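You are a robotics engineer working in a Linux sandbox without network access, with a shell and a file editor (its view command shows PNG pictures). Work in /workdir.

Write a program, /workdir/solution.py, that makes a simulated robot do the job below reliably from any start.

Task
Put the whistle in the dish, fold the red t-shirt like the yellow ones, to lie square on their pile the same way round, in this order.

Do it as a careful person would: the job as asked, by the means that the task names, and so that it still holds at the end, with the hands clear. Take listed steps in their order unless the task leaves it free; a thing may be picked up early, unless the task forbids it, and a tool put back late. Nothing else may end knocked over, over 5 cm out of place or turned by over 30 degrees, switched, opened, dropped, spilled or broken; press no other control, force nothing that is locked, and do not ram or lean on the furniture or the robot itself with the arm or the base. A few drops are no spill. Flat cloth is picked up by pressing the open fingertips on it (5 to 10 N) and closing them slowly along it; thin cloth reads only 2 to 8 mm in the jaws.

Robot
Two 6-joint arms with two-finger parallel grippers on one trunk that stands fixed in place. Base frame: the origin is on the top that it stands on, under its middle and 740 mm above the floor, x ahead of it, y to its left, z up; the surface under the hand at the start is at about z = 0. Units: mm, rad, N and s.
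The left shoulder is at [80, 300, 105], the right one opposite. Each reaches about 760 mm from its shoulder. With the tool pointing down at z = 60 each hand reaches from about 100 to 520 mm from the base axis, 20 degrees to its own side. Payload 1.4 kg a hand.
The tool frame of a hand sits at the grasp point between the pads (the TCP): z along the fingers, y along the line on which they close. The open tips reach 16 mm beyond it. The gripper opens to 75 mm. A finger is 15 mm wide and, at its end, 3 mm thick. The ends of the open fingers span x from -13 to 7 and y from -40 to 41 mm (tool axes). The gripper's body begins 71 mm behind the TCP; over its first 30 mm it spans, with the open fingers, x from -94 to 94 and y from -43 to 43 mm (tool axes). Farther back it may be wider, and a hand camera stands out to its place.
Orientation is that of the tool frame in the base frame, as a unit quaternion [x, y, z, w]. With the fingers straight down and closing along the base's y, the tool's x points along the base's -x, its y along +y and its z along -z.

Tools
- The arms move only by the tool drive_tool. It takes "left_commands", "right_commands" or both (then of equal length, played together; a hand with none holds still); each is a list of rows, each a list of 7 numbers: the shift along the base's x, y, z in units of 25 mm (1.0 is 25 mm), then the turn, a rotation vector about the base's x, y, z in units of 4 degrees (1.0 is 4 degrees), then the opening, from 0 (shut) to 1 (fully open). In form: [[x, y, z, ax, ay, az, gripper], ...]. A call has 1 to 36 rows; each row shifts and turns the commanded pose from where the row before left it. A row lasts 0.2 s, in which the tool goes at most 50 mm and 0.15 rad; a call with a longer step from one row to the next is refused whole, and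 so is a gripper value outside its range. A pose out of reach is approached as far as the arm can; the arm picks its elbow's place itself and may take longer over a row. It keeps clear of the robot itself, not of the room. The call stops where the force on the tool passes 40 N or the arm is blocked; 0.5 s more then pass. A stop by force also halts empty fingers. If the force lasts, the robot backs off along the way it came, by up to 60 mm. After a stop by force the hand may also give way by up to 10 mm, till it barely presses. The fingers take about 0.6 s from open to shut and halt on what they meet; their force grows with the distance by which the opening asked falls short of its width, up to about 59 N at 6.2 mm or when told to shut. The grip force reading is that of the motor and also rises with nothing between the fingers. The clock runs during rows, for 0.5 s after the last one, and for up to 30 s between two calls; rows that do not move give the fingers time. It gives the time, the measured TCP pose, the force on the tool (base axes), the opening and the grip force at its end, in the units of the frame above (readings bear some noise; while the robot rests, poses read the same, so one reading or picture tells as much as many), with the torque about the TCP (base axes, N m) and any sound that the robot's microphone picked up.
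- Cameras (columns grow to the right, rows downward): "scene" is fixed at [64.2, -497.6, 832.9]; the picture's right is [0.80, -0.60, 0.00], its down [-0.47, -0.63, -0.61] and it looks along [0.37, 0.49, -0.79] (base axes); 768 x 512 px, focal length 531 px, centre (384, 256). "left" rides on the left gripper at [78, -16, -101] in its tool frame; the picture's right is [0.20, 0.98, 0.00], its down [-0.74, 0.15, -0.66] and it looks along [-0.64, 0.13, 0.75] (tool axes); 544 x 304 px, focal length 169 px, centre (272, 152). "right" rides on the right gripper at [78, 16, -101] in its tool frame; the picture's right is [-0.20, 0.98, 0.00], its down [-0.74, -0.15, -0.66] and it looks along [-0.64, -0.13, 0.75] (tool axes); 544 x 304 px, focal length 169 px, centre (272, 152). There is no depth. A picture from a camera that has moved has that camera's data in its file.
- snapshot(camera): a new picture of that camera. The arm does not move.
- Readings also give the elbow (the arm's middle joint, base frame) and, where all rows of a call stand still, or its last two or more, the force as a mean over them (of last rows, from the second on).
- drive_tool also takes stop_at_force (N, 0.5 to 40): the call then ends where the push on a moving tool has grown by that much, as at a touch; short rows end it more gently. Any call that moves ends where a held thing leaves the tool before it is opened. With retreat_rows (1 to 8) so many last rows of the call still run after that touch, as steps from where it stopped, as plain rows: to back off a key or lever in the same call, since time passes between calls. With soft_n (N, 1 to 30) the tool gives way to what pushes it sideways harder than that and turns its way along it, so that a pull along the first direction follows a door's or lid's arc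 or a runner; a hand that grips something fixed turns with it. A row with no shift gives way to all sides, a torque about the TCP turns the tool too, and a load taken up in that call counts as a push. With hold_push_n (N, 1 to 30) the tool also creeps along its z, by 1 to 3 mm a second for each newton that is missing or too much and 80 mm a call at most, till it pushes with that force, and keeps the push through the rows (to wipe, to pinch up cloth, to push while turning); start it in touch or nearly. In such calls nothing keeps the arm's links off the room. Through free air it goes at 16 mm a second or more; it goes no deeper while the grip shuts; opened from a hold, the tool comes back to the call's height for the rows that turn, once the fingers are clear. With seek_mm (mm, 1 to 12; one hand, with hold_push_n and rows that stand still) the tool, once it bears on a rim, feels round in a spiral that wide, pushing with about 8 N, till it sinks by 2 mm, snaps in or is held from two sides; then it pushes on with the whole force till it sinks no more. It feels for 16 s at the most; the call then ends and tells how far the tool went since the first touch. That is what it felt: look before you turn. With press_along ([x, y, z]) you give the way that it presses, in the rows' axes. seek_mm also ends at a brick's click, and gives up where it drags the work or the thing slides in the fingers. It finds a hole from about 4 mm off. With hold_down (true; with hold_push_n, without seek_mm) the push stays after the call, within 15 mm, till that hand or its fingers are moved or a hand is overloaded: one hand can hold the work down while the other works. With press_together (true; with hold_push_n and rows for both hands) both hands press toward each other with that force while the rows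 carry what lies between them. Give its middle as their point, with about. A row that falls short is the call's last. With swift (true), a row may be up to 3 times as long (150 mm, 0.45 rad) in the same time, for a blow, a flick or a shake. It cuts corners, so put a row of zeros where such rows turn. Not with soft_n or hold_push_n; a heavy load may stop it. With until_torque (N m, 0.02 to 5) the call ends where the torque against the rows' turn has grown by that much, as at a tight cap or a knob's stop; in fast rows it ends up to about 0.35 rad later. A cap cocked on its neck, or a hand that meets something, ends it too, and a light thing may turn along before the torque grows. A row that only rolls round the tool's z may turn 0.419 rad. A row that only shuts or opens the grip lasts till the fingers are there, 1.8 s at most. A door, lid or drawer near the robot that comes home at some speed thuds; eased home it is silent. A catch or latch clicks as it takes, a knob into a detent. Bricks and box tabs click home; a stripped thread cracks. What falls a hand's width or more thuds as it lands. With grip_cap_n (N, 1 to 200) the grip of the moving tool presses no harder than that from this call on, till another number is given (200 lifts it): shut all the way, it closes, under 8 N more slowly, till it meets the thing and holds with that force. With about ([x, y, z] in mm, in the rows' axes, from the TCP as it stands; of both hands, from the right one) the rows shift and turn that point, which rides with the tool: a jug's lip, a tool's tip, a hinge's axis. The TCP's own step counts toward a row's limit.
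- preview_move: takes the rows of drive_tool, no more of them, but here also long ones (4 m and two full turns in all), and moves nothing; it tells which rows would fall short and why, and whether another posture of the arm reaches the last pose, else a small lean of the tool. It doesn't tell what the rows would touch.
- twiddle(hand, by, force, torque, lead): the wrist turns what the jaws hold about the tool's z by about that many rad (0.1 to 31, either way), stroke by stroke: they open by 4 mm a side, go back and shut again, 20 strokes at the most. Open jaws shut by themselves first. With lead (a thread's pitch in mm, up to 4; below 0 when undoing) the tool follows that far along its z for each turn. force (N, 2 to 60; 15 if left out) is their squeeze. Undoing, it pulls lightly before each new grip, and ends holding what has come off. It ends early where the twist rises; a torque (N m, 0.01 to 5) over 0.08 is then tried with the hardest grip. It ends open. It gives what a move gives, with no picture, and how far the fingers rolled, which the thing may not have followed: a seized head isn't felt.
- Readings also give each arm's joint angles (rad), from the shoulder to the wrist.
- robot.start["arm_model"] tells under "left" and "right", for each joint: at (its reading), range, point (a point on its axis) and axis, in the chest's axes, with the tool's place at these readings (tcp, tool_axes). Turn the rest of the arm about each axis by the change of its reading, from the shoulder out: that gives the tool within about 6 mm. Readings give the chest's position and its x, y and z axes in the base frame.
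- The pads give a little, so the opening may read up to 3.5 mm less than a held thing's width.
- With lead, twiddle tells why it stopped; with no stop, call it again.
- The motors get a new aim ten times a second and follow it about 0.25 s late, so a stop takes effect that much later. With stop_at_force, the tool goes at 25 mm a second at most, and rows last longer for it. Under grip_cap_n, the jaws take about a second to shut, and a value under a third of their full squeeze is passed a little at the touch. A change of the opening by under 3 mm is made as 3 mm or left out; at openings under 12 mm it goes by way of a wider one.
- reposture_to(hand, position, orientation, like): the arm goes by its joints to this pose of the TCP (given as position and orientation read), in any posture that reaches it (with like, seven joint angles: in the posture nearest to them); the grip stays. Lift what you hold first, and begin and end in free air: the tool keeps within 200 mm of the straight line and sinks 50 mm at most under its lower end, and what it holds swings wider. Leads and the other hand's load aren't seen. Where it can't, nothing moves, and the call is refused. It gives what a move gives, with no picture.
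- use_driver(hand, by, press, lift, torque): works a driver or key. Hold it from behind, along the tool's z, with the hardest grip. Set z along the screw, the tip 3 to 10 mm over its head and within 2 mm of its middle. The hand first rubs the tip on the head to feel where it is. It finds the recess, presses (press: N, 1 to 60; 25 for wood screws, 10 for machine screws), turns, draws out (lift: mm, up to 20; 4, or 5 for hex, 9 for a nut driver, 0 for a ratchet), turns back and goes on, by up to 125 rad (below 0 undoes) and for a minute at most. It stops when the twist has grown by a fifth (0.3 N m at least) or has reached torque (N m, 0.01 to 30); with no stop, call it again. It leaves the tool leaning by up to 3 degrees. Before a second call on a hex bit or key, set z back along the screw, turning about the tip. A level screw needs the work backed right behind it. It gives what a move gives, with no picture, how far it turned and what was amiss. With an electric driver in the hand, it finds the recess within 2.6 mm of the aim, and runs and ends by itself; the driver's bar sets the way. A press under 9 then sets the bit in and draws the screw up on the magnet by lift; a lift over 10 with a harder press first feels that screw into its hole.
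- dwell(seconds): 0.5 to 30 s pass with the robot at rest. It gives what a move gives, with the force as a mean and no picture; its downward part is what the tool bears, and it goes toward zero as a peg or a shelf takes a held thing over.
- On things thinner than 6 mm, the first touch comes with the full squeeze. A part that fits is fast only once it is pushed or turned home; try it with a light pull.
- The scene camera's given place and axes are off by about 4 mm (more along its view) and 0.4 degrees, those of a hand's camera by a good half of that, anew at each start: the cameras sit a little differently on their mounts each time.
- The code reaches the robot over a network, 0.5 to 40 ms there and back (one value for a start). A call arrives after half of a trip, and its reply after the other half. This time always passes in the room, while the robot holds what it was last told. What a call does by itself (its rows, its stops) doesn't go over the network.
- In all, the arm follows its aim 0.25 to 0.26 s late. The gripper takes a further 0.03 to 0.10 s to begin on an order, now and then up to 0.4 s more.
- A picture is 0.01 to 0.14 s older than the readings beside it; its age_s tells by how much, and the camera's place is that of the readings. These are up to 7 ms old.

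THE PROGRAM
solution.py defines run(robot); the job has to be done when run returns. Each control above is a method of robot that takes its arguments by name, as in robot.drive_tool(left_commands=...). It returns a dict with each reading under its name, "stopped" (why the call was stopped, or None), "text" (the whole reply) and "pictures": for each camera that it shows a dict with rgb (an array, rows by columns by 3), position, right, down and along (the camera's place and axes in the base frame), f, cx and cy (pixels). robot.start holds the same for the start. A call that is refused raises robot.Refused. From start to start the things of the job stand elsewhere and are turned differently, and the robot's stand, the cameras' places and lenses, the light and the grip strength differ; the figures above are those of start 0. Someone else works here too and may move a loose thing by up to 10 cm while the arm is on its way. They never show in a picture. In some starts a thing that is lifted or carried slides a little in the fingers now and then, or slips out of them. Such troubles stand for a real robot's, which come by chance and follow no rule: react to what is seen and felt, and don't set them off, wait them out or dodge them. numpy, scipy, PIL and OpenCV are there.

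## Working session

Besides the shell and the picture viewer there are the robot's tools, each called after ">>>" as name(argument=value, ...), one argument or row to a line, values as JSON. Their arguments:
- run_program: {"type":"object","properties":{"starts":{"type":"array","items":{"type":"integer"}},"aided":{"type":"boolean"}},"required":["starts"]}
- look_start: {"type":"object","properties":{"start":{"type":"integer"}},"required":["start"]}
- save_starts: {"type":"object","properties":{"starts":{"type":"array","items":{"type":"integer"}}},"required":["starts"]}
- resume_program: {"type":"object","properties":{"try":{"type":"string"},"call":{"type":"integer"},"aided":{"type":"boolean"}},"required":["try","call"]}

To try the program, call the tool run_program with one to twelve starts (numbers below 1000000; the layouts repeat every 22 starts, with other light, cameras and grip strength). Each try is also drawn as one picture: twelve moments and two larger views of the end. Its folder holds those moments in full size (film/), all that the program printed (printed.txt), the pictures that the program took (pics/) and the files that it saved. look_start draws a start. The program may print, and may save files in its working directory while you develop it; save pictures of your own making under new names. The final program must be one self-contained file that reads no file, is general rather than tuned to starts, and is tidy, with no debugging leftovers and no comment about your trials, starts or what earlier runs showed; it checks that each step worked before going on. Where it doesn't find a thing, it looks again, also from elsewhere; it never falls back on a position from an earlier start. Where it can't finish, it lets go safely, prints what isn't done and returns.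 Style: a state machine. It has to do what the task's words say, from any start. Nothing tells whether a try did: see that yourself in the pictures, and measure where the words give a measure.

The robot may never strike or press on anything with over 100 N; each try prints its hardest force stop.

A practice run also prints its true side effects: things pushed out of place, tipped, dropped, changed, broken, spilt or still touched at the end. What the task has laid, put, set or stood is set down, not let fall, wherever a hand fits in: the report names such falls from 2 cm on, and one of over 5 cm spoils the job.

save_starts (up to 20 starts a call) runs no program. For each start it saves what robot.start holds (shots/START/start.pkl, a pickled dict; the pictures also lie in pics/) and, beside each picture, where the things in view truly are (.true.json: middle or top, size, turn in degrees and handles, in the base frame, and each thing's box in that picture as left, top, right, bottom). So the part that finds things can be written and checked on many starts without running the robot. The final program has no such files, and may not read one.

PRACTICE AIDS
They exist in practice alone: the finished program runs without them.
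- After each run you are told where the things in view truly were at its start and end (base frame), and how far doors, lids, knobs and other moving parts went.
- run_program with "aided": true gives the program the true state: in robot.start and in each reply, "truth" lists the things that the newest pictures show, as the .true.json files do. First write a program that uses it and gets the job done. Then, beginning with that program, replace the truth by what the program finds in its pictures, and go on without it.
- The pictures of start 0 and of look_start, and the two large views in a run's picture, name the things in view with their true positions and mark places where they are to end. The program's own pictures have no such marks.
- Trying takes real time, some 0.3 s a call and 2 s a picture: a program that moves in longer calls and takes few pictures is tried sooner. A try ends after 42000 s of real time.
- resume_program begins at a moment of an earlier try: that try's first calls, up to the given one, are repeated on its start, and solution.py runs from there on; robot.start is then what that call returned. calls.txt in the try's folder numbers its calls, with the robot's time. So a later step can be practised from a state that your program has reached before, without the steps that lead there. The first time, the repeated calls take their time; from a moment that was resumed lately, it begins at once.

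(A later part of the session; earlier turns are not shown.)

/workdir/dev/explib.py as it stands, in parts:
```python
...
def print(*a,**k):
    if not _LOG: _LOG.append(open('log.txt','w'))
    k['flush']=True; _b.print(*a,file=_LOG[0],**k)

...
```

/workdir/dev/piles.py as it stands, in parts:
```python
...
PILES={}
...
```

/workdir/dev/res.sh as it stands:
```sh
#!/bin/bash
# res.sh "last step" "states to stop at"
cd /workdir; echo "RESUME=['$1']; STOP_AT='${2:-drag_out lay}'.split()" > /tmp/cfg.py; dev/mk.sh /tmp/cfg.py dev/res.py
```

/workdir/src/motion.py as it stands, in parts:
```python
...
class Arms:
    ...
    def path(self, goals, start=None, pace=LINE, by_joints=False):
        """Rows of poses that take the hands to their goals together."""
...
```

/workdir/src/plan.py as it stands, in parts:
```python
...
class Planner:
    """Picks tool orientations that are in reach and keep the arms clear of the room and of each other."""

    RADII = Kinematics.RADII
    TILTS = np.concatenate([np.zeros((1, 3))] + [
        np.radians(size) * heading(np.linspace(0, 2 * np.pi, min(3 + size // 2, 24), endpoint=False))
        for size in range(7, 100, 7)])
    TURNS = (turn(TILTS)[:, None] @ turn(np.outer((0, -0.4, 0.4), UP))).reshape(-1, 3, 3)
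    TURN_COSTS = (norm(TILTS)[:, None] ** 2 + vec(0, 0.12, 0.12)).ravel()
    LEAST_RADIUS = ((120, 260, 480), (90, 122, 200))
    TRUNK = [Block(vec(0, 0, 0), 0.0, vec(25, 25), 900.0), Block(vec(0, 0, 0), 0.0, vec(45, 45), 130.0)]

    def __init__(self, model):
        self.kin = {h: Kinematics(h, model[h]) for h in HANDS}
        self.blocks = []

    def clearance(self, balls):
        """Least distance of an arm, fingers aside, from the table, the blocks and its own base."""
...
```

```bash
cd /workdir && sed -n 420,570p src/job.py; cat dev/trace.py dev/res.py
```

```text
        self.arms.release(["right"], 0.45)
        return self.did("drag")

    # ---- Folding

    def first_fold(self):
        """A point of the folded edge, the direction across the shirt, and how far in the collar's middle lies."""
        fit = self.fit
        near = [self.cloth.extreme(-fit.rotation[:, 0], fit.place(vec(-FOLD_U, y, 0)), 60) for y in (-340, -50)]
        across = np.cross(unit(near[1] - near[0]), UP)
        return near[0], across, (fit.place(vec(0, -412, 0)) - near[0]) @ across

    def half_folded(self):
        if self.fit.shape is not SIDEWAYS or self.cloth.face_up:
            return False
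        edge, across, collar = self.first_fold()
        hem = (self.fit.place(vec(150, 0, 0)) - edge) @ across
        log("first fold: collar", collar, "hem", hem, self.cloth.area)
        return self.fit.score > 0.68 and abs(collar - FOLD_U) < 22 and abs(hem - 150 - FOLD_U) < 35

    def squared(self, length, tolerance):
        """Whether the shirt is a tidy rectangle of this length and of the pile's width."""
        box = self.cloth.box(np.pi / 2)
        log("squared", box, self.cloth.excess(box), self.cloth.cover(box))
        return (abs(2 * box.half[0] - length) < tolerance and abs(box.half[1] - FOLD_U) < 11
                and self.cloth.excess(box).max() < 24 and self.cloth.cover(box) > 0.9)

    def turn_over(self, spots, goals, drag=0 * X):
        """Carry two spots of an edge in an arc to their goals, like the page of a book; drag the shirt first."""
        spans = {h: (goals[h] - s.point - drag) * vec(1, 1, 0) for h, s in spots.items()}
        onward = unit(sum(spans.values()))

        def stop(grasps, angle, shift):
            share = np.interp(angle, (0.6, 2.6), (0, 1))
            return self.stop({h: s.point + shift + spans[h] * (1 - np.cos(angle)) / 2
                              + (goals[h][2] + 0.45 * norm(spans[h]) * np.sin(angle)) * UP for h, s in spots.items()},
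                             {h: g.azimuth + share * g.flip(onward) for h, g in grasps.items()},
                             dict.fromkeys(HANDS, 0.7 * share * np.cross(UP, onward)))

        def arc(grasps):
            steps = int(norm(drag) / 45)
            places = [(0.6, min(k / steps, 1) * drag) for k in range(steps + 3)] if steps else [(0.6, drag)]
            places += [(angle, drag) for angle in np.linspace(0.6, np.pi, 7)[1:]]
            return self.plan.track({h: g.pose for h, g in grasps.items()}, [stop(grasps, *place) for place in places])

        later = {h: (p, 0) for h, p in goals.items()}
        self.rehearse(arc(self.plan_grasps(spots, later)[0])[-1])
        grasps, cost = self.plan_grasps(spots, later)
        self.grasp(grasps)
        stops = arc(grasps)
        log("turn", [s.point.round() for s in spots.values()], goals, drag, cost, self.plan.risk(stops))
        poses([{h: g.pose for h, g in grasps.items()}] + stops)
        self.lift(stops, (35, 0.2))
        self.arms.arrive(stops[-1])
        peek(self)
        self.arms.release(HANDS)

    def fold_second_side(self):
        edge, across, collar = self.first_fold()
        width = np.clip(2 * collar, 178, 188) + 10
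        spots = pair(self.hem_corner(), Spot.pinch(self.fit.place(vec(205, -300, 0)), bearing(across), 0.4))
        goals = {h: mirrored(s.point, edge + width * across, across) + 15 * UP for h, s in spots.items()}
        goals["left"] -= 10 * across
        self.turn_over(spots, goals)
        return self.did("second side")

    def end_spots(self, box):
        """Spots at the left end of the folded shirt: the far corner for the left hand, the near one for the right."""
        along, across = heading(box.yaw), heading(box.yaw - np.pi / 2)
        reach, spots = self.cloth.points @ along, {}
        for hand, side, slant in (("left", across, -0.1), ("right", -across, 0.9)):
            offset = self.cloth.points @ side
            end = reach[np.abs(offset - box.centre @ side - box.half[1] + 30) < 8].max()
            edge = offset[np.abs(reach - end + 30) < 12].max()
            spots[hand] = Spot.edge((edge - 22) * side + (end - 24) * along, box.yaw + np.pi + slant, 0.3, 0.42)
        return spots

    def fold_in_half(self):
        """Draw the strip to the left by its hem, into the reach of both hands, and lay the hem on the shoulders."""
        box = self.cloth.box(np.pi / 2)
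        along, spots = heading(box.yaw), self.end_spots(box)
        fold = box.centre + (PACKET_LENGTH - box.half[0]) * along
        drag = along * max(min(self.left_limit() - 25, 35) - fold[1], 0)
        self.turn_over(spots, {h: mirrored(s.point, fold, along) + drag + 20 * UP for h, s in spots.items()}, drag)
        return self.did("half")

    def stack(self):
        """Lift the folded shirt by its fold, set its collar on the pile's near edge and lay it away from the robot."""
        arms, box = self.arms, self.cloth.box(np.pi / 2)
        along, spots = heading(box.yaw), self.end_spots(box)
        start, half = (spots["left"].point + spots["right"].point) / 2, (spots["left"].point - spots["right"].point) / 2
        hang = box.local(start)[0] + box.half[0]
        pile = self.pile = self.search(find_pile, self.table(), self.look(1))
        out, swing = heading(pile.yaw), wrap(pile.yaw + np.pi - box.yaw)
        upright = pile.centre - (box.half[0] + 10) * out + (pile.top + hang + 5) * UP
        end = pile.centre + (hang - box.half[0]) * out + (pile.top + 16) * UP

        def stop(grasps, centre, swung, flipped):
            arm = turn(swing * swung * UP) @ (half + (mirrored(half, 0, along) - half) * flipped)
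            return self.stop(pair(centre + arm, centre - arm),
                             {h: g.azimuth + swing * swung + g.flip(along) * flipped for h, g in grasps.items()},
                             dict.fromkeys(HANDS, np.cross(UP, out) * max(flipped - 0.5, 0)))

        def route(grasps):
            top, over = start - 0.6 * hang * along + (hang + 85) * UP, upright + 25 * (UP + out)
            places = [(start + (top - start) * vec(s * s, s * s, s), 0, s / 2) for s in (0.2, 0.45, 0.7, 1)]
            places += [(top + (over - top) * vec(s * s, s, s), min(1.25 * s, 1), 0.5) for s in (0.2, 0.4, 0.6, 0.8, 1)]
            places += [(upright + (end - upright) * s + 11 * np.sin(np.pi * s) * (UP + out), 1, 0.5 + s / 2)
                       for s in np.linspace(0, 1, 6)]
            return self.plan.track({h: g.pose for h, g in grasps.items()}, [stop(grasps, *place) for place in places])

        later = dict.fromkeys(HANDS, (end, swing))
        self.rehearse(route(self.plan_grasps(spots, later)[0])[-1])
        grasps, cost = self.plan_grasps(spots, later)
        self.grasp(grasps)
        stops = route(grasps)
        log("stack", [s.point.round() for s in spots.values()], hang, pile, end, cost, self.plan.risk(stops))
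        poses([{h: g.pose for h, g in grasps.items()}] + stops)
        self.lift(stops[:10], (35, 0.2))
        peek(self)
        arms.move(*stops[10:], pace=(28, 0.2), by_joints=True)
        arms.check_hold(HANDS)
        arms.arrive(stops[-1])
        peek(self)
        arms.release(HANDS)
        self.did("stack")
        return "check_pile"

    def check_pile(self):
        pictures = self.look(1) + self.look(3)
        cloth = self.cloth = Cloth(View(pictures, PILE_TOP + 6))
        box = cloth.box(self.pile.yaw)
        misses = np.abs(self.pile.local(box.corners())[:, :2]) - FOLDED_HALF
        log("ON PILE", box, self.pile, misses, cloth.excess(box), cloth.cover(box), cloth.face_up)
        dump(self, pictures, PILE_TOP + 6)
        self.shirt_done = (cloth.face_up and np.abs(misses).max() < 22 and cloth.excess(box).max() < 16
                           and cloth.cover(box) > 0.92)
        if STOP_ON_PILE and not self.shirt_done: return "done"  # DEV
        return "find_whistle" if self.shirt_done else "inspect"


def run(robot):
    Job(Traced(robot)).run()

# ---- development only: logs every call and saves the readings with each picture
import time as _time, builtins as _b, json as _json, pickle as _pickle
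_LOG=[]
def log(*a):
    if not _LOG: _LOG.append(open('log.txt','w'))
    _b.print(*map(_fmt,a),file=_LOG[0],flush=True)
def _fmt(v):
    if isinstance(v,Block): return f"<{v.centre[0]:.0f},{v.centre[1]:.0f} {np.degrees(v.yaw):.0f}d {2*v.half[0]:.0f}x{2*v.half[1]:.0f}>"
    if isinstance(v,dict): return '{'+' '.join(f'{k}:{_fmt(x)}' for k,x in v.items())+'}'
    if isinstance(v,(list,tuple,np.ndarray)): return '['+','.join(_fmt(x) for x in v)+']'
    if isinstance(v,(float,np.floating)): return f'{v:.0f}' if abs(v)>=20 or np.isinf(v) or v==round(v) else f'{v:.2f}'
    return str(v)
class Traced:
    def __init__(self,robot):
        self.r=robot; self.start=dict(robot.start); self.Refused=robot.Refused; self.w0=_time.time(); self.n=0; self.shots=0
        if 'left_position' not in self.start: self.start.update(robot.dwell(seconds=0.5))
        self.start.setdefault('arm_model',ARM_MODEL); self.last=self.start; self.truth=self.start.get('truth')
    def __getattr__(self,name):
        def call(**k):
            r=getattr(self.r,name)(**k); self.n+=1
            if r.get('truth'): self.truth=r['truth']
            if name=='preview_move':
                if 'short' in r['text']: log('   preview:',r['text'].replace('\n',' / ')[:200])
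            elif name=='snapshot':
                self.shots+=1
                _json.dump({k_:v for k_,v in self.last.items() if k_ not in ('pictures','text','arm_model','truth')}|{'truth':self.truth,'camera':k['camera']},open(f'state_{self.shots:03d}.json','w'))
                s=self.shirt()
                log(f"[{self.n}] snap {self.shots} {k['camera']}",{a:s[a] for a in ('own_corners','neck','lies_open','top_z') if a in s} if s and k['camera']=='scene' else '')
            else:
                self.last=r; hs=[h for h in HANDS if h+'_commands' in k] or HANDS
                extra=[l[:160] for l in r['text'].split('\n') if not l.startswith(('left_','right_','time','chest')) and 'joints allow' not in l]
                log(f"[{self.n}] w{_time.time()-self.w0:.0f} t{r['time']}",*[f"| {h[0]} {np.round(r[h+'_position']).astype(int).tolist()} F{np.round(r[h+'_force']).astype(int).tolist()} w{r[h+'_gripper_width']} g{r[h+'_grip_force']:.0f}" for h in hs],r['stopped'] or '',*extra)
            return r
        return call
    def shirt(self):
        for t in self.truth or []:
            if t['name']=='red t-shirt': return t
MAX_STATES=70; MAX_ACTIONS=11; STOP_ON_PILE=True
def peek(job):
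    log('PEEK',job.robot.shots+1)
    for c in ('scene',)+HANDS: job.robot.snapshot(camera=c)
def dump(job,pictures,z=6):
    C,Q=(np.array(a) for a in zip(*(p.flatten(TABLE,z) for p in pictures))); W=Q[...,None]**3
    c=(C*W).sum(0)/(W.sum(0)+1e-12); im=np.uint8(np.clip(np.exp(c)*125-8,0,255)*(Q.max(0)>0)[...,None])
    job.dumps=getattr(job,'dumps',0)+1; f=job.fit; s=job.robot.shirt()
    _pickle.dump(dict(im=im,colours=np.float16(c),quality=np.float16(Q.max(0)),history=list(job.history),failures=job.failures,truth=job.robot.truth,call=job.robot.n,
        outline=f.place(f.shape.outline),matched=f.matched,score=f.score,shape=f.shape.name,pile=tuple(job.pile),dish=tuple(job.dish),front=job.front,errors=job.eyes.errors,grain=np.float16(job.eyes.grain),weight=job.eyes.weight>0),open(f'look_{job.dumps:02d}.pkl','wb'))
    log('LOOK',job.dumps,'call',job.robot.n,job.history[-1:],f'{f.shape.name} {f.score:.2f} area {job.cloth.area:.0f} print {job.cloth.print.sum()*6.25:.0f} hidden {job.cloth.hidden:.2f} trust',[p.trust for p in pictures])

def poses(stops):
    for st in stops: log('     ',*[f"{h[0]} {_fmt(p.tip.round())} z{_fmt(p.axes[:,2].round(1))} y{_fmt(p.axes[:,1].round(1))}" for h,p in st.items()])
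def where():
    import traceback,sys
    tb=sys.exc_info()[2]; names=[f.name for f in traceback.extract_tb(tb)][2:]
    while tb.tb_next: tb=tb.tb_next
    v=tb.tb_frame.f_locals
    return '@'+'>'.join(n for n in names if n[0]!='<')+(f" {v['hand']} {_fmt(np.reshape(v['positions'],(-1,3))[0])} {_fmt(v['axes'][0].T.round(1))}" if 'positions' in v else '')
def run(robot):
    job=Job(Traced(robot)); job.survey(); job.dish=job.search(find_dish,job.free_table(),job.look(1)); job.keep_off()
    job.whistle_done=True; job.history=list(RESUME); job.survey=lambda:'inspect'; job.find_whistle=lambda:'done'
    for s in STOP_AT: setattr(job,s,lambda:'done')
    job.run()
```

```bash
cd /workdir && cat src/vision.py src/things.py src/shirt.py
```

```text
class Grid:
    """Square cells over a part of the table; the first index runs along x, the second along y."""

    def __init__(self, low, high, cell):
        self.low, self.cell = at_height(low, 0), cell
        steps = [np.arange(a, b, cell) for a, b in zip(low[:2], high[:2])]
        self.points = np.stack(np.meshgrid(*steps, [0.0], indexing="ij"), axis=-1)[:, :, 0]

    def sample(self, image, points, order=0):
        index = np.moveaxis((points - self.low)[..., :2], -1, 0) / self.cell
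        return ndimage.map_coordinates(image.astype(np.float32), index, order=order, mode="nearest")

    def depth(self, mask):
        """Distance to the outline of the mask: above zero inside it, below zero outside."""
        inside, outside = (cv2.distanceTransform(np.uint8(m), cv2.DIST_L2, 5) for m in (mask, ~mask))
        return np.where(mask, inside - 0.5, 0.5 - outside) * self.cell

    def disc(self, radius):
        size = 2 * int(radius / self.cell + 0.5) + 1
        return cv2.getStructuringElement(cv2.MORPH_ELLIPSE, (size, size))

    def opened(self, mask, radius):
        return cv2.morphologyEx(np.uint8(mask), cv2.MORPH_OPEN, self.disc(radius)) > 0

    def closed(self, mask, radius):
        return cv2.morphologyEx(np.uint8(mask), cv2.MORPH_CLOSE, self.disc(radius)) > 0

    def grown(self, mask, radius):
        return cv2.dilate(np.uint8(mask), self.disc(radius)) > 0

    def rectangle(self, mask):
        """The tightest rectangle round a mask, with the bearing of its long side."""
        centre, size, angle = cv2.minAreaRect(np.float32(self.points[mask][:, :2]))
        angle = np.radians(angle) + (np.pi / 2 if size[0] < size[1] else 0)
        return Block(at_height(centre, 0), wrap(angle, np.pi), (vec(max(size), min(size)) + self.cell) / 2, 0.0)

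    def hull(self, mask):
        cells = np.int32(np.argwhere(mask)[:, ::-1])
        return cv2.fillConvexPoly(np.zeros(mask.shape, np.uint8), cv2.convexHull(cells), 1) > 0


TABLE = Grid((40, -800), (680, 500), 2.5)


def blobs(mask):
    """The connected parts of a mask, largest first."""
    labels, count = ndimage.label(mask)
    sizes = np.bincount(labels.ravel())[1:]
    return [labels == k + 1 for k in np.argsort(-sizes)[:min(count, 8)]]


class Picture:
    """A camera picture, with the robot's own parts blanked out."""

    def __init__(self, data, balls, radii, gripper=None):
        self.rgb = np.float32(data["rgb"])
        self.position = np.array(data["position"], float)
        self.axes = np.array([data["right"], data["down"], data["along"]], float)
        self.focal, self.centre = data["f"], vec(data["cx"], data["cy"]) - 0.5
        self.neutral, self.trust = np.zeros(3), 1.0
        self.clear = np.full(self.rgb.shape[:2], 255, np.uint8)
        for pixel, depth, radius in zip(*self.project(balls), radii):
            if depth > radius + 20:
                stretch = np.hypot(1, norm(pixel - self.centre) / self.focal)
                cv2.circle(self.clear, np.int32(pixel).tolist(), int((radius + 8) * self.focal / depth * stretch), 0, -1)
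        if gripper is not None:
            hull = cv2.convexHull(np.int32(self.project(gripper)[0]))
            cv2.fillConvexPoly(self.clear, hull, 0)
            cv2.polylines(self.clear, [hull], True, 0, 9)

    def project(self, points):
        local = (points - self.position) @ self.axes.T
        return self.centre + self.focal * local[..., :2] / np.maximum(local[..., 2:], 1), local[..., 2]

    def flatten(self, grid, z):
        """Logarithms of the colours seen on the level z, against the table top's own, and how well
        each cell is seen (0: not at all)."""
        points = grid.points + z * UP
        pixels, depth = self.project(points)
        pixels = np.float32(np.clip(pixels, -9, 9999))
        colours = cv2.remap(self.rgb, pixels, None, cv2.INTER_LINEAR, borderMode=cv2.BORDER_REPLICATE)
        seen = (cv2.remap(self.clear, pixels, None, cv2.INTER_LINEAR) == 255) & (depth > 1)
        distance = norm(points - self.position)
        steepness = (self.position[2] - z) / distance
        quality = seen * (steepness > 0.35) * steepness ** 2 * self.focal / distance
        return np.log(colours + 8) - self.neutral, self.trust * quality

    def table_colour(self):
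        """The commonest grey on the table, or None where too little of it shows."""
        colours, quality = self.flatten(TABLE, 0)
        colours = colours[(quality > 0) & (np.abs(TABLE.points[..., 0] - 305) < 195)]
        colours = colours[np.abs(np.diff(colours)).max(axis=1) < 0.25]
        return np.median(colours, axis=0) if len(colours) > 500 else None


class View:
    """What pictures show on one level, sorted by colour; each cell comes from those that see it best."""

    def __init__(self, pictures, z, grid=TABLE):
        self.grid = grid
        colours, quality = (np.array(a) for a in zip(*(picture.flatten(grid, z) for picture in pictures)))
        weights = quality[..., None] ** 3
        colours = (colours * weights).sum(axis=0) / (weights.sum(axis=0) + 1e-12)
        self.quality = quality.max(axis=0)
        self.seen = self.quality > 0
        self.light = colours.mean(axis=-1)
        red_green, green_blue = colours[..., 0] - colours[..., 1], colours[..., 1] - colours[..., 2]
        grey = (np.abs(red_green) < 0.22) & (np.abs(green_blue) < 0.22)
        self.red = self.seen & (red_green - green_blue > 0.35) & (red_green > 0.45)
        self.yellow = self.seen & (green_blue - red_green > 0.25) & (green_blue > 0.45)
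        self.warmth = self.seen * np.minimum(red_green + green_blue, 4 * np.minimum(red_green, green_blue + 0.05))
        self.whiteness = self.seen * (self.light - np.abs(red_green) / 2 - np.abs(green_blue))
        self.bare = self.seen & grey & (np.abs(self.light) < 0.4)

    def grain(self):
        """The fine pattern of the bare table top, and where that shows."""
        bare = np.float32(~self.grid.grown(~self.bare, 8))
        fine, coarse = (cv2.GaussianBlur(np.float32(self.light) * bare, (0, 0), s)
                        / (cv2.GaussianBlur(bare, (0, 0), s) + 1e-6) for s in (1.2, 7))
        return np.clip(fine - coarse, -0.05, 0.05) * bare, bare


class Eyes:
    """Takes pictures, and finds where a hand camera truly is from the pattern of the table top."""

    POLE = np.outer(np.arange(30, 900, 25), UP)
    POLE_RADII = np.where(POLE[:, 2] < 130, 45, 18)
    ARM_RADII = np.maximum(Kinematics.RADII, 38)

    def __init__(self, arms):
        self.arms = arms
        self.neutral = {}
        self.grain, self.weight = np.zeros((2,) + TABLE.points.shape[:2], np.float32)
        self.errors = {h: [] for h in HANDS}

    def picture(self, camera):
        data = self.arms.robot.snapshot(camera=camera)["pictures"][camera]
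        balls = [self.arms.kin[h].balls(self.arms.joints(h))[:12 if h == camera else None] for h in HANDS]
        radii = [self.ARM_RADII[:len(b)] for b in balls]
        picture = Picture(data, np.vstack(balls + [self.POLE]), np.concatenate(radii + [self.POLE_RADII]),
                          self.gripper_hull(camera) if camera in HANDS else None)
        if self.neutral.get(camera) is None:
            self.neutral[camera] = picture.table_colour()
        if self.neutral[camera] is not None:
            picture.neutral = self.neutral[camera]
        if camera in HANDS:
            tcp = self.arms.pose(camera).position
            local = picture.axes @ (tcp - picture.position)
            if self.register(picture):
                self.errors[camera].append((tcp, picture.position + local @ picture.axes - tcp))
            else:
                picture.trust = 0.3
                picture.position = picture.position + self.error(camera, tcp)
        return picture

    def error(self, hand, point):
        """How far along the table a hand near this point truly is from where it is read."""
        if not self.errors[hand]:
            return np.zeros(3)
        places, errors = np.swapaxes(self.errors[hand], 0, 1)
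        weights = 1 / (norm(places - point) ** 2 + 30 ** 2) ** 2
        return np.average(errors, axis=0, weights=weights) * vec(1, 1, 0)

    def gripper_hull(self, hand):
        pose, half = self.arms.pose(hand), self.arms.width(hand) / 2
        outline = ((5, half + 3, 12), (-14, half + 3, 16), (-2, half + 22, -62), (-80, half + 30, -55),
                   (-10, 62, -75), (-10, 55, -105), (-80, 55, -130))
        return pose.position + np.array([(x, side * y, z) for side in (-1, 1) for x, y, z in outline]) @ pose.axes.T

    def learn(self, picture):
        """Add the table's pattern from a picture of known pose, where none is known yet."""
        pattern, bare = View([picture], 0).grain()
        new = (bare > 0) & (self.weight == 0) & (picture.trust == 1)
        self.grain[new], self.weight[new] = pattern[new], 1

    def matches(self, picture, reach):
        """Points of the table as the picture places them, and where their pattern truly lies."""
        pattern, bare = View([picture], 0).grain()
        padded, side, pairs = np.pad(self.grain, reach), 12, []
        for i in range(side, len(bare) - side, 7):
            for j in range(side, len(bare[0]) - side, 7):
                patch = np.s_[i - side:i + side, j - side:j + side]
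                if bare[patch].mean() > 0.7 and self.weight[patch].mean() > 0.6:
                    window = padded[i - side:i + side + 2 * reach, j - side:j + side + 2 * reach]
                    _, score, _, at = cv2.minMaxLoc(cv2.matchTemplate(window, pattern[patch], cv2.TM_CCOEFF_NORMED))
                    if score > 0.45:
                        pairs.append(TABLE.points[i, j] + np.outer((0, TABLE.cell), vec(at[1] - reach, at[0] - reach, 0)))
        return np.swapaxes(np.reshape(pairs, (-1, 2, 3)), 0, 1)

    def register(self, picture):
        """Correct the picture's pose; tells whether that worked."""
        position, axes, change = picture.position, picture.axes, np.zeros(6)

        def pose(change):
            return position + 9 * change[:3], axes @ turn(0.06 * change[3:]).T

        def misses(change):
            place, turned = pose(change)
            world = rays @ turned
            return (place - world * place[2] / world[:, 2:] - true)[:, :2]

        def residuals(change, spread):
            miss = misses(change)
            return np.append(miss / np.hypot(spread, norm(miss))[:, None], change / 2)

        for reach, spreads in ((24, (25, 10, 5)), (8, (5, 3)), (4, (3,))):
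            seen, true = self.matches(picture, reach)
            if len(seen) < 12:
                break
            rays = (seen - picture.position) @ picture.axes.T
            for spread in spreads:
                change = optimize.least_squares(residuals, change, args=(spread,), max_nfev=30).x
            picture.position, picture.axes = pose(change)
        else:
            if (norm(misses(change)) < 3).sum() > max(10, 0.6 * len(seen)) and np.abs(change).max() < 4:
                return True
        picture.position, picture.axes = position, axes
        return False


WHISTLE_HALF, DISH_HALF, PILE_HALF = vec(27, 11), vec(51, 36), vec(108, 88)
WHISTLE_TOP, DISH_TOP, PILE_TOP = 22.0, 18.0, 50.0
FOLDED_HALF = vec(114, 94)


def find_box(strength, levels, half, limit):
    """The patch that stands out in strength and comes nearest to a rectangle of this size, or None."""
    best, area = None, 4 * half.prod() / TABLE.cell ** 2
    for level in levels:
        labels, _ = ndimage.label(strength > level, np.ones((3, 3)))
        sizes = np.bincount(labels.ravel())
        for label in np.flatnonzero((sizes > 0.3 * area) & (sizes < 2 * area)):
            patch = labels == label
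            box, hull = TABLE.rectangle(patch), TABLE.hull(patch)
            around = TABLE.grown(hull, 12) & ~TABLE.grown(hull, 5)
            misfit = (np.abs(box.half - half).sum() + 30 * max(0.85 - hull.sum() * TABLE.cell ** 2 / (4 * box.half.prod()), 0)
                      + 25 * (strength[around] > level - 0.08).mean())
            if misfit < limit:
                best, limit = box, misfit
    return best


def find_whistle(pictures, area):
    view = View(pictures, WHISTLE_TOP / 2)
    cloth = TABLE.grown(TABLE.opened(view.red | view.yellow, 20), 12)
    strength = np.where(area & view.seen & ~cloth, view.warmth, 9)
    box = find_box(strength, np.arange(0.25, 1.3, 0.1), WHISTLE_HALF, 17)
    return box and box._replace(top=WHISTLE_TOP)


def find_dish(pictures, area):
    view = View(pictures, DISH_TOP - 2)
    cloth = TABLE.closed(TABLE.opened(view.red | view.yellow, 15), 60)
    box = find_box(view.whiteness * (area & ~cloth), np.arange(0.08, 0.6, 0.05), DISH_HALF, 11)
    return box and box._replace(top=DISH_TOP)


def footprint(pictures, colour, levels, area):
    """The rectangle that a thick flat thing of this colour covers on all of the levels, or None."""
    parts = [blobs(TABLE.closed(TABLE.opened(getattr(View(pictures, z), colour) & area, 4), 15)) for z in levels]
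    common = all(parts) and np.all([TABLE.hull(part[0]) for part in parts], axis=0)
    return TABLE.rectangle(common) if np.any(common) else None


def find_pile(pictures, area):
    """The yellow pile, with its yaw pointing from the collar to the fold, or None."""
    box = footprint(pictures, "yellow", (PILE_TOP - 4, 14), area)
    if box is None or np.abs(box.half - PILE_HALF).max() > 14:
        return None
    view = View(pictures, PILE_TOP - 4)
    printed = box.local(TABLE.points[box.holds(TABLE.points, -20) & view.seen & ~view.yellow])[:, 0]
    return box._replace(yaw=wrap(box.yaw + np.pi * (printed.mean() < 0)), top=PILE_TOP) if len(printed) else None


def front_edge(pictures):
    """How far ahead the table top reaches."""
    bare = blobs(TABLE.opened(View(pictures, 0).bare, 8))
    return np.percentile(TABLE.points[bare[0]][:, 0], 99.5) + 12


class Cloth:
    """The red shirt as it lies on the table."""

    def __init__(self, view):
        parts = blobs(TABLE.closed(TABLE.opened(view.red, 3), 5))
        if not parts or parts[0].sum() * TABLE.cell ** 2 < 8000:
            raise Stuck("the red shirt is not in sight")
        near = TABLE.grown(parts[0], 30)
        red = np.any([part for part in parts if (part & near).any()], axis=0)
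        white = (view.whiteness > 0.2) & TABLE.closed(red, 75)
        self.mask = ndimage.binary_fill_holes(TABLE.closed(red | white, 5))
        self.print = TABLE.opened(self.mask & ~red & (view.light > np.median(view.light[red]) + 0.45), 3)
        self.points = TABLE.points[self.mask]
        self.centre = self.points.mean(axis=0)
        self.area = len(self.points) * TABLE.cell ** 2
        self.face_up = self.print.sum() * TABLE.cell ** 2 > 900
        self.depth = cv2.GaussianBlur(TABLE.depth(self.mask), (0, 0), 1.5)
        slope = -np.stack(np.gradient(self.depth), axis=-1)
        self.normals = slope / (norm(slope)[..., None] + 1e-6)
        rim = TABLE.grown(self.mask, 8) & ~self.mask
        self.hidden = (rim & ~view.seen).sum() / rim.sum()

    def extreme(self, outward, near=None, radius=50):
        """The cloth's farthest point in a direction, or the farthest one near a given point."""
        points = self.points
        if near is not None:
            distances = norm(points - near)
            points = points[distances < max(radius, distances.min() + 15)]
        reach = points @ outward
        return points[reach > reach.max() - 3].mean(axis=0)

    def nearest_edge(self, point):
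        rim = TABLE.points[np.abs(self.depth) < TABLE.cell]
        return rim[norm(rim - point).argmin()]

    def inward(self, point):
        return unit(self.points[norm(self.points - point) < 60].mean(axis=0) - point)

    def ends(self):
        """The two points that lie farthest apart, the left one first."""
        ways = heading(np.radians(np.arange(0, 180, 5)))
        way = ways[np.ptp(self.points @ ways.T, axis=0).argmax()]
        return self.extreme(way), self.extreme(-way)

    def box(self, yaw):
        """The rectangle that the cloth's straight edges follow, with its yaw nearest to the given one."""
        yaw += wrap(TABLE.rectangle(TABLE.opened(self.mask, 25)).yaw - yaw, np.pi / 2)
        local = self.points @ turn(yaw * UP)
        sides = np.zeros((2, 3))
        for k in (0, 1):
            lanes = [local[np.abs(local[:, 1 - k] - at) < 4, k] for at in np.percentile(local[:, 1 - k], range(10, 91, 8))]
            sides[:, k] = np.median([(lane.min() - 0.5, lane.max() + 0.5) for lane in lanes if len(lane)], axis=0)
        return Block(turn(yaw * UP) @ sides.mean(axis=0), yaw, (sides[1] - sides[0])[:2] / 2, 0.0)

    def excess(self, box):
        """How far the cloth sticks out of a rectangle, along it and across it."""
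        return np.abs(box.local(self.points)[:, :2]).max(axis=0) - box.half

    def cover(self, box):
        """The share of a rectangle that the cloth covers."""
        return self.mask[box.holds(TABLE.points)].mean()


def trace(corners, step):
    """Evenly spaced points round a counter-clockwise polygon, and the outward normals there."""
    points, normals = [], []
    for a, b in zip(corners, np.roll(corners, -1, axis=0)):
        count = max(round(norm(b - a) / step), 1)
        points += [a + (b - a) * (k + 0.5) / count for k in range(count)]
        normals += [np.cross(unit(b - a), UP)] * count
    return np.array(points), np.array(normals)


class Shape:
    """The outline of the shirt when it has been laid out in a certain way (x ahead, y to the left).

    The edge nearer than x = loose is the one that the hands let go of, and may lie anyhow."""

    def __init__(self, name, corners, loose, give):
        self.name, self.loose, self.give = name, loose, give
        self.corners = np.array(corners, float) @ np.eye(2, 3)
        outline, normals = trace(self.corners, 12)
        firm = outline[:, 0] > loose
        self.outline, self.normals = outline[firm], normals[firm]
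        self.middle = outline.mean(axis=0)
        self.knots = self.middle + np.array([(x, y, 0) for x in range(-180, 181, 120) for y in range(-240, 241, 120)])

    def basis(self, points):
        """The ways in which the shape can be bent, stretched and shifted."""
        bumps = np.exp(-(norm(points[..., None, :] - self.knots) / 130) ** 2)
        return np.concatenate([self.give * bumps, 0.006 * self.give * (points - self.middle)[..., :2],
                               30 + 0 * points[..., :1]], axis=-1)


SLANT = ((0, 0), (185, 150), (200, 120), (285, 130), (275, 275), (245, 350), (180, 425), (110, 455), (0, 490))
BY_SLEEVES = Shape("by sleeves", ((-15, -235), (15, -240), (75, -205), (85, -158), (335, -150), (335, 150), (85, 158),
                                  (75, 205), (15, 240), (-15, 235)), 0, 8)
HEM_RIGHT = Shape("hem right", SLANT, 5, 14)
HEM_LEFT = Shape("hem left", [(x, -y) for x, y in SLANT[::-1]], 5, 14)
SIDEWAYS = Shape("sideways", ((-115, -395), (-56, -427), (0, -412), (56, -427), (128, -388), (248, -310), (198, -232),
                              (155, -245), (150, 0), (-115, 0)), -70, 8)
SHAPES = (BY_SLEEVES, HEM_RIGHT, HEM_LEFT, SIDEWAYS)


class Fit:
    """A shape, placed and bent so as to follow the cloth's outline."""

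    def __init__(self, cloth, shape):
        self.cloth, self.shape = cloth, shape
        _, self.middle, angle = max((self.placing(a) for a in np.radians(np.arange(-30, 31, 5))), key=lambda p: p[0])
        self.rotation = turn(angle * UP)
        basis = shape.basis(shape.outline)
        self.bend = np.zeros((basis.shape[1], 2))
        for spread in (30, 30, 22, 22, 16, 16, 12, 12):
            depth, normals, agree = self.compare()
            weights = agree / (1 + (depth / np.where(depth > 0, 2 * spread, spread)) ** 2) ** 2 / 8 ** 2
            rows = (basis[:, :, None] * normals[:, None, :]).reshape(len(basis), -1)
            wanted = depth + rows @ self.bend.ravel()
            self.bend = np.linalg.solve((rows.T * weights) @ rows + np.eye(rows.shape[1]),
                                        (rows.T * weights) @ wanted).reshape(-1, 2)
        depth, _, agree = self.compare()
        self.matched = agree * np.exp(-(depth / 9) ** 2)
        region = self.region(self.place(trace(shape.corners, 10)[0]))
        near = ((TABLE.points - self.middle) @ self.rotation + shape.middle)[..., 0] < shape.loose + 20
        self.odd = ((region != cloth.mask) * np.where(near, 0.3, 1)).sum() / region.sum()
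        self.score = self.matched.mean() - 2 * self.odd - 0.005 * (self.bend ** 2).sum()

    def placing(self, angle):
        """Where the stiff shape fits best at this angle: how well, the place of its middle, the angle."""
        cloth, shape, cell, half = self.cloth, self.shape, 4 * TABLE.cell, 32
        edge = np.exp(-(cloth.depth / 22) ** 2)[..., None] * cloth.normals
        image = cv2.blur(np.float32(np.dstack([edge, cloth.mask])), (4, 4))[::4, ::4]
        rotation = turn(angle * UP)

        def cells(points):
            return np.int32(((points - shape.middle) @ rotation.T)[:, :2] / cell + half + 0.5)

        layers = np.zeros((3, 2 * half + 1, 2 * half + 1), np.float32)
        layers[(slice(2), *cells(shape.outline).T)] = (shape.normals @ rotation.T)[:, :2].T
        cv2.fillPoly(layers[2], [cells(shape.corners)[:, ::-1]], 0.2)
        image = np.pad(image, ((half, half), (half, half), (0, 0)))
        _, score, _, at = cv2.minMaxLoc(cv2.matchTemplate(image, np.dstack(layers), cv2.TM_CCORR))
        return score, TABLE.low + cell * vec(at[1], at[0], 0), angle

    def place(self, points):
        """Where points of the shape lie on the table."""
        return (self.middle + (points - self.shape.middle) @ self.rotation.T
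                + self.shape.basis(points) @ self.bend @ np.eye(2, 3))

    def region(self, points):
        cells = np.int32((points - TABLE.low)[:, 1::-1] / TABLE.cell + 0.5)
        return cv2.fillPoly(np.zeros(self.cloth.mask.shape, np.uint8), [cells], 1) > 0

    def compare(self):
        """For the shape's outline: how deep in the cloth, the cloth's normal, and how well they agree."""
        points = self.place(self.shape.outline)
        normals = np.stack([TABLE.sample(self.cloth.normals[..., k], points, 1) for k in (0, 1)], axis=-1)
        cosine = (normals * (self.shape.normals @ self.rotation.T)[:, :2]).sum(axis=-1)
        return TABLE.sample(self.cloth.depth, points, 1), normals, np.clip((cosine - 0.6) / 0.25, 0, 1)
```

```bash
cd /workdir && cat dev/mock.py dev/piles.py dev/looks.py dev/snaps.py dev/chain.py; ls runs | tail -30; df -h . | tail -1
```

```text
"""Kinematics-only stand-in for the robot with a flat picture world, to catch errors before a slow run."""
import pickle, json, sys, numpy as np, importlib.util, os, cv2, glob, time
from scipy.spatial.transform import Rotation
sys.path[:0]=['/workdir/src','/workdir/dev']
from base import Kinematics, vec, gap
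from armmodel import ARM_MODEL
from util import load_pic
KIN={h:Kinematics(h,ARM_MODEL[h]) for h in ('left','right')}
CAM={'left':(vec(78,-16,-100.3),vec(.203,.979,0),vec(-.643,.133,.754)),'right':(vec(77.7,14.8,-100.5),vec(-.203,.979,0),vec(-.643,-.133,.754))}
def H(c,z): 
    K=np.array([[c['f'],0,c['cx']-.5],[0,c['f'],c['cy']-.5],[0,0,1]]); R=np.array([c['right'],c['down'],c['along']])
    return K@R@np.array([[1,0,0],[0,1,0],[0,0,z]]-np.outer(c['position'],[0,0,1]))
rng=np.random.default_rng(0); g=cv2.GaussianBlur(rng.normal(0,1,(700,400)),(0,0),2.5); TEX=np.uint8(np.dstack([125+g/g.std()*5]*3)); FRONT=float(os.environ.get('FRONT',570))
TEX[:,int((FRONT+100)/2):]=(170,120,80); TM=np.array([[2,0,-100],[0,2,-850],[0,0,1.]])
RED,WHITE,YEL=(170,55,45),(215,205,195),(190,150,40)
def rect(x,y,a,b,yaw=0): 
    c,s=np.cos(yaw),np.sin(yaw); return np.array([(a,b),(-a,b),(-a,-b),(a,-b)])/2@np.array([[c,s],[-s,c]])+(x,y)
def render(c,things,size):
    im=cv2.warpPerspective(TEX,H(c,0)@TM,size,borderValue=(150,100,70))
    for poly,z,col in things:
        uv=H(c,z)@np.c_[poly,np.ones(len(poly))].T
        if uv[2].min()>5: cv2.fillPoly(im,[np.int32((uv[:2]/uv[2]).T*16)],col,cv2.LINE_AA,4)
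        else:
            m=np.zeros((700,400),np.uint8); cv2.fillPoly(m,[np.int32((poly-(-100,-850))/2)],255); m=cv2.warpPerspective(m,H(c,z)@TM,size); im[m>127]=col
    return im
PX,PY=eval(os.environ.get('PILE','285,209'))
class Refused(Exception): pass
class Mock:
    Refused=Refused
    def __init__(s,m):
        s.start=pickle.load(open(f'/workdir/shots/4/start.pkl','rb')); s.start['truth']=None
        s.r={k:v for k,v in s.start.items()}; s.pre={}; s.k=int(os.environ.get('STEP',0)); s.held=False; s.cam=load_pic('/workdir/shots/0/pics/000_scene.png')
        y=min(PY-88-45,60)-30; yf=min(y,-25)
        S=lambda sh,x,y:(sh.corners[:,:2]+(x,y),5,RED); pr=lambda x,y,z=5:(rect(x,y,70,70),z,WHITE)
        heap=[(rect(390,-380,170,170,.5),5,RED)]
        s.seq=[heap,heap,[(rect(330,y-400,120,330,.1),5,RED)],[(np.array([(330,y),(270,y-200),(330,y-470),(390,y-200)])-(0,110),5,RED)],[S(m.HEM_RIGHT,130,y-470)],[S(m.BY_SLEEVES,130,y-225),pr(220,y-225)],
               [S(m.HEM_LEFT,130,y+15)],[S(m.SIDEWAYS,245,y+20)],[S(m.SIDEWAYS,245,y+20),pr(245,y-250)],[(np.maximum(m.SIDEWAYS.corners[:,:2],(-92,-999))+(245,yf+24),5,RED)],
               [(rect(245,yf+24-215,185,430),5,RED)],[(rect(245,min(y+5,35)-110,185,222),5,RED)],[(rect(PX,PY,222,185),58,RED),pr(PX+40,PY,58)]]
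    def drive_tool(s,left_commands=None,right_commands=None,swift=False,**kw):
        r=dict(s.r); QS={h:[KIN[h].from_readings(r[h+'_joint angles'])] for h in KIN}; s.n=getattr(s,'n',0)+1
        if left_commands and right_commands: assert len(left_commands)==len(right_commands)
        for h,rows in (('left',left_commands),('right',right_commands)):
            if not rows: continue
            assert 1<=len(rows)<=36
            p=np.array(r[h+'_position'],float); R=Rotation.from_quat(r[h+'_orientation'])
            p[2]-=s.pre.pop(h,0)
            if kw.get('hold_push_n'): s.pre[h]=12 if kw['hold_push_n']>4 else 6
            for row in rows:
                d=np.array(row[:3])*25; rv=np.radians(np.array(row[3:6])*4); f=3 if swift else 1
                assert np.linalg.norm(d)<=50*f and np.linalg.norm(rv)<=.15*f and 0<=row[6]<=1,(d,rv)
                p=p+d; R=Rotation.from_rotvec(rv)*R
                q,mg=KIN[h].inverse(p,R.as_matrix())
                QS[h].append(q)
                if mg<0 and (q[2]<.45 or np.delete(np.minimum(q-KIN[h].low,KIN[h].high-q),2).min()<0): print('MOCK unreachable',h,p.round(),q.round(2))
            q=q.copy(); q[[0,4,5]]*=KIN[h].sign; q[4]+=np.pi/2; r[h+'_joint angles']=list(np.insert(q,2,0))
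            r[h+'_position']=list(map(float,p.round(1))); r[h+'_orientation']=list(map(float,R.as_quat())); r[h+'_gripper_width']=max(17 if s.k==0 else 3,75*row[6]); r[h+'_grip_force']=15 if row[6]==0 else 0
        BL={h:KIN[h].balls(np.array(QS[h])) for h in KIN}; RR=Kinematics.RADII; G=gap(BL['left'],RR,BL['right'],RR)
        C=min((np.linalg.norm(np.maximum(np.abs(b[:,3:-2]-(PX,PY,0))-(114,94,50),0),axis=-1)-RR[3:-2]).min() for b in BL.values())
        S=min(gap(b[:,13:],RR[13:],b[:,:6],RR[:6]).min() for b in BL.values())
        if G.min()<22 or C<10 or S<12: print(f'MOCK step {s.k} call {s.n}: arms {G.min():.0f} (row {G.argmin()}/{len(G)-1}) pile {C:.0f} self {S:.0f}')
        held=r['left_grip_force']+r['right_grip_force']>5
        if s.held and not held: s.k=min(s.k+1,len(s.seq)-1)
        s.held=held
        r['time']=round(r['time']+.5+.2*len(rows or left_commands),1); r['pictures']={}
        r['stopped']=None; r['text']=''; s.r=r
        return s.r
    def snapshot(s,camera):
        s.n=getattr(s,'n',0)+1
        things=[(rect(PX,PY,270,220),8,(200,150,100))]+[(rect(PX,PY,216,178),z,YEL) for z in (14,30,46)]+[(rect(PX+50,PY,60,90),46,WHITE),(rect(506,265,100,70),16,(210,210,210)),
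                (rect(506,265,51,19) if s.k else rect(488,130,51,19,1),11,(230,110,40))]+s.seq[s.k]
        if camera=='scene': c=dict(s.cam); c['rgb']=render(c,things,(768,512))
        else:
            p=np.array(s.r[camera+'_position']); R=Rotation.from_quat(s.r[camera+'_orientation']).as_matrix(); o,r,a=CAM[camera]
            c=dict(position=p+R@o,right=R@r,down=R@np.cross(a,r),along=R@a,f=169,cx=272,cy=152); c['rgb']=render(c,things,(544,304))
        return {'stopped':None,'pictures':{camera:c}}
    def dwell(s,seconds): return s.r
    def preview_move(s,**k): return {'text':'ok'}
if __name__=='__main__':
    spec=importlib.util.spec_from_file_location('sol','/workdir/solution.py'); m=importlib.util.module_from_spec(spec); spec.loader.exec_module(m)
    os.makedirs('/tmp/mock',exist_ok=True); os.chdir('/tmp/mock')
    m.run(Mock(m))
import json,glob,numpy as np
PILES={}
for k in range(22):
    for f in glob.glob(f'/workdir/shots/{k}/pics/*.true.json'):
        T=json.load(open(f)); T=T if isinstance(T,list) else T.get('things',T)
        for t in T:
            if t['name']=='folded yellow t-shirt' and t['centre'][2]>30: PILES[k]=(t['centre'][0],t['centre'][1],np.radians(t['yaw']-90))
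"""looks.py RUN [starts...]: one row of looks per start"""
exec(open('/workdir/dev/lib.py').read()); exec(open('/workdir/dev/draw.py').read())
import re
run=sys.argv[1]; dirs=[d for d in sorted(glob.glob(f'/workdir/runs/{run}_start*')) if len(sys.argv)<3 or d.split('start')[-1] in sys.argv[2:]]
first=int(os.environ.get('FROM',1)); cols=int(os.environ.get('COLS',5)); ims=[]; lab=[]; sc=float(os.environ.get('SC',1))
Y0,Y1=eval(os.environ.get('YS','-620,120'))
for d in dirs:
    fs=sorted(glob.glob(d+'/look_*.pkl')); fs=fs[first-1:] if first>0 else fs[first:]
    prev=None
    for f in fs:
        L=pickle.load(open(f,'rb'))
        if prev==L['history'] and not os.environ.get('ALL'): continue
        if not re.search(os.environ.get('ONLY',''),(L['history'] or [''])[-1]): prev=L['history']; continue
        prev=L['history']
        im=disp(L['im'][...,::-1])
        if not os.environ.get('NOFIT'):
            for p,m in zip(px(L['outline'])[::2],L['matched'][::2]): cv2.circle(im,p.tolist(),1,(0,255,0) if m>.5 else (255,128,0),-1)
        for t in L['truth'] or []:
            if t['name']=='red t-shirt':
                for k,p in enumerate(t['own_corners']+[t['neck']]): cv2.putText(im,'HHSSN'[k],(px(np.array(p))+(-3,3)).tolist(),0,.35,(255,255,255),1)
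        im=crop(im,Y0,Y1)[16:]
        im=cv2.resize(im,None,fx=sc,fy=sc,interpolation=cv2.INTER_CUBIC)
        cv2.putText(im,f"{d.split('start')[-1]}.{int(f[-6:-4])} {(L['history'] or [''])[-1]} > {L.get('shape','')} {L['score']:.2f}",(3,13),0,.45,(0,255,255),1); ims.append(im)
montage(ims,cols,'/workdir/dev/m0.png')
"""snaps.py RUNDIR x,y,z n1 n2 ...: crops of these snapshots round a point"""
exec(open('/workdir/dev/lib.py').read())
from picno import snap_path
def crop_at(d,n,c3,mm=float(os.environ.get('MM',190)),size=int(os.environ.get('SIZE',380))):
    c=load_pic(snap_path(d,int(n))); uv,z=project(c,c3); r=int(min(mm*c['f']/max(z,60),200)); u,v=np.clip(uv.astype(int),0,np.array(c['rgb'].shape[1::-1]))
    im=np.pad(c['rgb'],((300,300),(300,300),(0,0)))[v+300-r:v+300+r,u+300-r:u+300+r,::-1]
    im=cv2.resize(im,(size,size),interpolation=cv2.INTER_CUBIC); cv2.putText(im,f"{d.split('start')[-1]} #{n}",(3,14),0,.5,(0,255,255),1); return im
if __name__=='__main__':
    ims=[]
    for spec in sys.argv[1:]:
        d,p,ns=spec.split(':'); ims+=[crop_at(d,n,vec(*eval(p))) for n in ns.split(',')]
    montage(ims,int(os.environ.get('COLS',4)),'/workdir/dev/m0.png')
import sys,glob,re
for d in sorted(glob.glob(f'/workdir/runs/{sys.argv[1]}_start*'),key=lambda d:int(d.split('start')[-1])):
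    if sys.argv[2:] and d.split('start')[-1] not in sys.argv[2:]: continue
    o=[]; T=open(d+'/log.txt').read()
    for l in T.split('\n'):
        m=re.match(r'LOOK (\d+) call (\d+) \[(.*?)\] (.*) (\S+) area (\d+) print (\d+)',l)
        if m: o.append(f"{m[1]}:{m[3].replace(' side','')[:5]}>"+(f"{dict(zip(('by sleeves','hem right','hem left','sideways'),'TRLS')).get(m[4],m[4])}{m[5][1:]}{'U' if int(m[7])>900 else 'D'}" if float(m[5])>.2 else '-'))
        elif l.startswith('TROUBLE'): o.append('!'+l[8:48])
        elif l.startswith(('first fold','squared','ON PILE')): o.append('('+l.replace('first fold: ','').replace('squared ','')+')')
    print(d.split('start')[-1],re.findall(r' w(\d+) t',T)[-1]+'s',' '.join(o))
039_start67
039_start69
039_start71
039_start72
039_start73
039_start75
039_start78
039_start80
039_start81
039_start82
039_start83
039_start85
040_start100
040_start102
040_start103
040_start108
040_start109
040_start88
040_start90
040_start91
040_start92
040_start96
040_start97
040_start98
041_start0
041_start1
041_start2
041_start3
041_start4
041_start8
/dev/vda        252G  3.0G   79G   4% /
```

```bash
cd /workdir && export PYTHONDONTWRITEBYTECODE=1 && sed -i 's/LEAST_RADIUS = ((120, 260, 480), (90, 122, 200))/LEAST_RADIUS = ((120, 200, 280, 480), (92, 117, 141, 200))/' src/plan.py && dev/res.sh half && python3 -c "
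import sys; sys.path.insert(0,'dev')
from piles import PILES
for k,v in PILES.items(): print(k,[round(x,2) for x in v])
" && (STEP=11 PILE=292,282 python3 dev/mock.py; grep -v '^\[' /tmp/mock/log.txt | cut -c1-220)
```

```text
0 [282.0, 242.0, np.float64(-0.07)]
1 [280.0, 222.0, np.float64(-0.1)]
2 [292.0, 261.0, np.float64(-0.12)]
3 [262.0, 121.0, np.float64(0.03)]
4 [289.0, 207.0, np.float64(0.02)]
5 [291.0, 261.0, np.float64(0.0)]
6 [288.0, 255.0, np.float64(0.03)]
7 [293.0, 225.0, np.float64(-0.02)]
8 [282.0, 194.0, np.float64(-0.19)]
9 [255.0, 109.0, np.float64(-0.1)]
10 [281.0, 125.0, np.float64(0.17)]
11 [304.0, 216.0, np.float64(0.19)]
12 [288.0, 210.0, np.float64(0.1)]
13 [309.0, 186.0, np.float64(0.09)]
14 [292.0, 208.0, np.float64(-0.05)]
15 [285.0, 182.0, np.float64(-0.12)]
16 [296.0, 243.0, np.float64(-0.02)]
17 [299.0, 209.0, np.float64(-0.14)]
18 [302.0, 257.0, np.float64(0.02)]
19 [301.0, 232.0, np.float64(-0.05)]
20 [309.0, 268.0, np.float64(-0.03)]
21 [292.0, 282.0, np.float64(0.03)]
MOCK step 11 call 32: arms 15 (row 2/29) pile 88 self 88
pile <289,279 0d 225x190> front 580
STATE survey
STATE inspect
LOOK 1 call 17 [half] hem right 0.12 area 42019 print 0 hidden 0.00 trust [1,1,1]
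squared <245,-75 90d 221x186> [2.00,-0.50] 1.00
STATE stack
  rehearse left 1 [-0.25,-0.68,-0]
  rehearse right 1 [0.05,-0.02,-0]
  aim left [-0,-1,0] wrong 0 3901
  aim right [-0,0,0] wrong 0 1764
stack [[316,11,0],[174,14,0]] 198 <290,279 0d 222x190> [377,279,66] 0.50 0.07
      l [317,30,13] z[-0.20,-0.40,-0.90] y[0.10,0.90,-0.40] r [158,20,7] z[0.10,-0.10,-1] y[-0.90,0.40,-0.10]
      l [316,6,57] z[-0.10,-0.30,-0.90] y[0.10,0.90,-0.40] r [174,9,57] z[0.40,0.20,-0.90] y[-0.90,0.30,-0.40]
      l [316,-13,127] z[0.10,-0.50,-0.90] y[0.10,0.90,-0.50] r [174,-11,127] z[0.50,0.50,-0.70] y[-0.60,0.80,0.10]
      l [316,-46,198] z[0.20,-0.50,-0.80] y[0.10,0.90,-0.50] r [174,-45,198] z[0.50,0.60,-0.60] y[-0.50,0.80,0.40]
      l [316,-106,283] z[0.30,-0.70,-0.60] y[0.10,0.70,-0.70] r [175,-106,283] z[0.60,0.60,-0.60] y[-0.30,0.80,0.60]
      l [308,-2,282] z[0.40,-0.60,-0.70] y[-0.20,0.70,-0.70] r [178,-56,282] z[0.50,0.60,-0.60] y[-0.50,0.80,0.40]
      l [287,98,281] z[0.50,-0.40,-0.80] y[-0.50,0.60,-0.60] r [187,-2,281] z[0.30,0.60,-0.70] y[-0.80,0.60,0.20]
      l [254,190,280] z[0.50,-0.20,-0.80] y[-0.70,0.30,-0.60] r [200,60,280] z[0.20,0.70,-0.60] y[-0.90,0.40,0.10]
      l [213,273,279] z[0.70,0.10,-0.70] y[-0.60,0.40,-0.60] r [213,131,279] z[0,0.80,-0.60] y[-1,0.10,0]
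      l [195,350,278] z[0.60,0.40,-0.70] y[-0.80,0.30,-0.50] r [194,208,278] z[-0.10,0.80,-0.50] y[-1,0,0.20]
      l [183,350,253] z[0.60,0.40,-0.70] y[-0.70,0.70,-0.20] r [169,208,253] z[-0.20,0.80,-0.60] y[-1,-0,0.30]
      l [218,350,222] z[0.40,0.30,-0.90] y[-0.90,0.40,-0.20] r [218,208,222] z[-0.20,0.80,-0.60] y[-0.90,0.10,0.40]
      l [263,350,189] z[0.20,0.10,-1] y[-1,-0,-0.20] r [264,208,189] z[-0.10,0.70,-0.70] y[-0.60,0.50,0.60]
      l [304,350,151] z[0.10,0.10,-1] y[-1,-0.10,-0.10] r [305,208,151] z[0.10,0.70,-0.70] y[-0.60,0.60,0.50]
      l [341,350,110] z[-0,0,-1] y[-1,-0.10,0] r [343,208,110] z[0.10,0.60,-0.80] y[-0.40,0.80,0.50]
      l [376,350,66] z[-0.10,0,-1] y[-1,-0.10,0.10] r [378,208,66] z[0.20,0.60,-0.80] y[-0.20,0.80,0.50]
PEEK 21
PEEK 24
STATE check_pile
ON PILE <292,282 0d 221x186> <290,279 0d 222x190> [[-1.00,2.75],[-6.00,2.75],[-6.00,-4.75],[-1.00,-4.75]] [2,-0.50] 1.00 True
LOOK 2 call 48 [stack] hem right 0.12 area 41819 print 5281 hidden 0.00 trust [1,1,1,1,1,1]
STATE find_whistle
```

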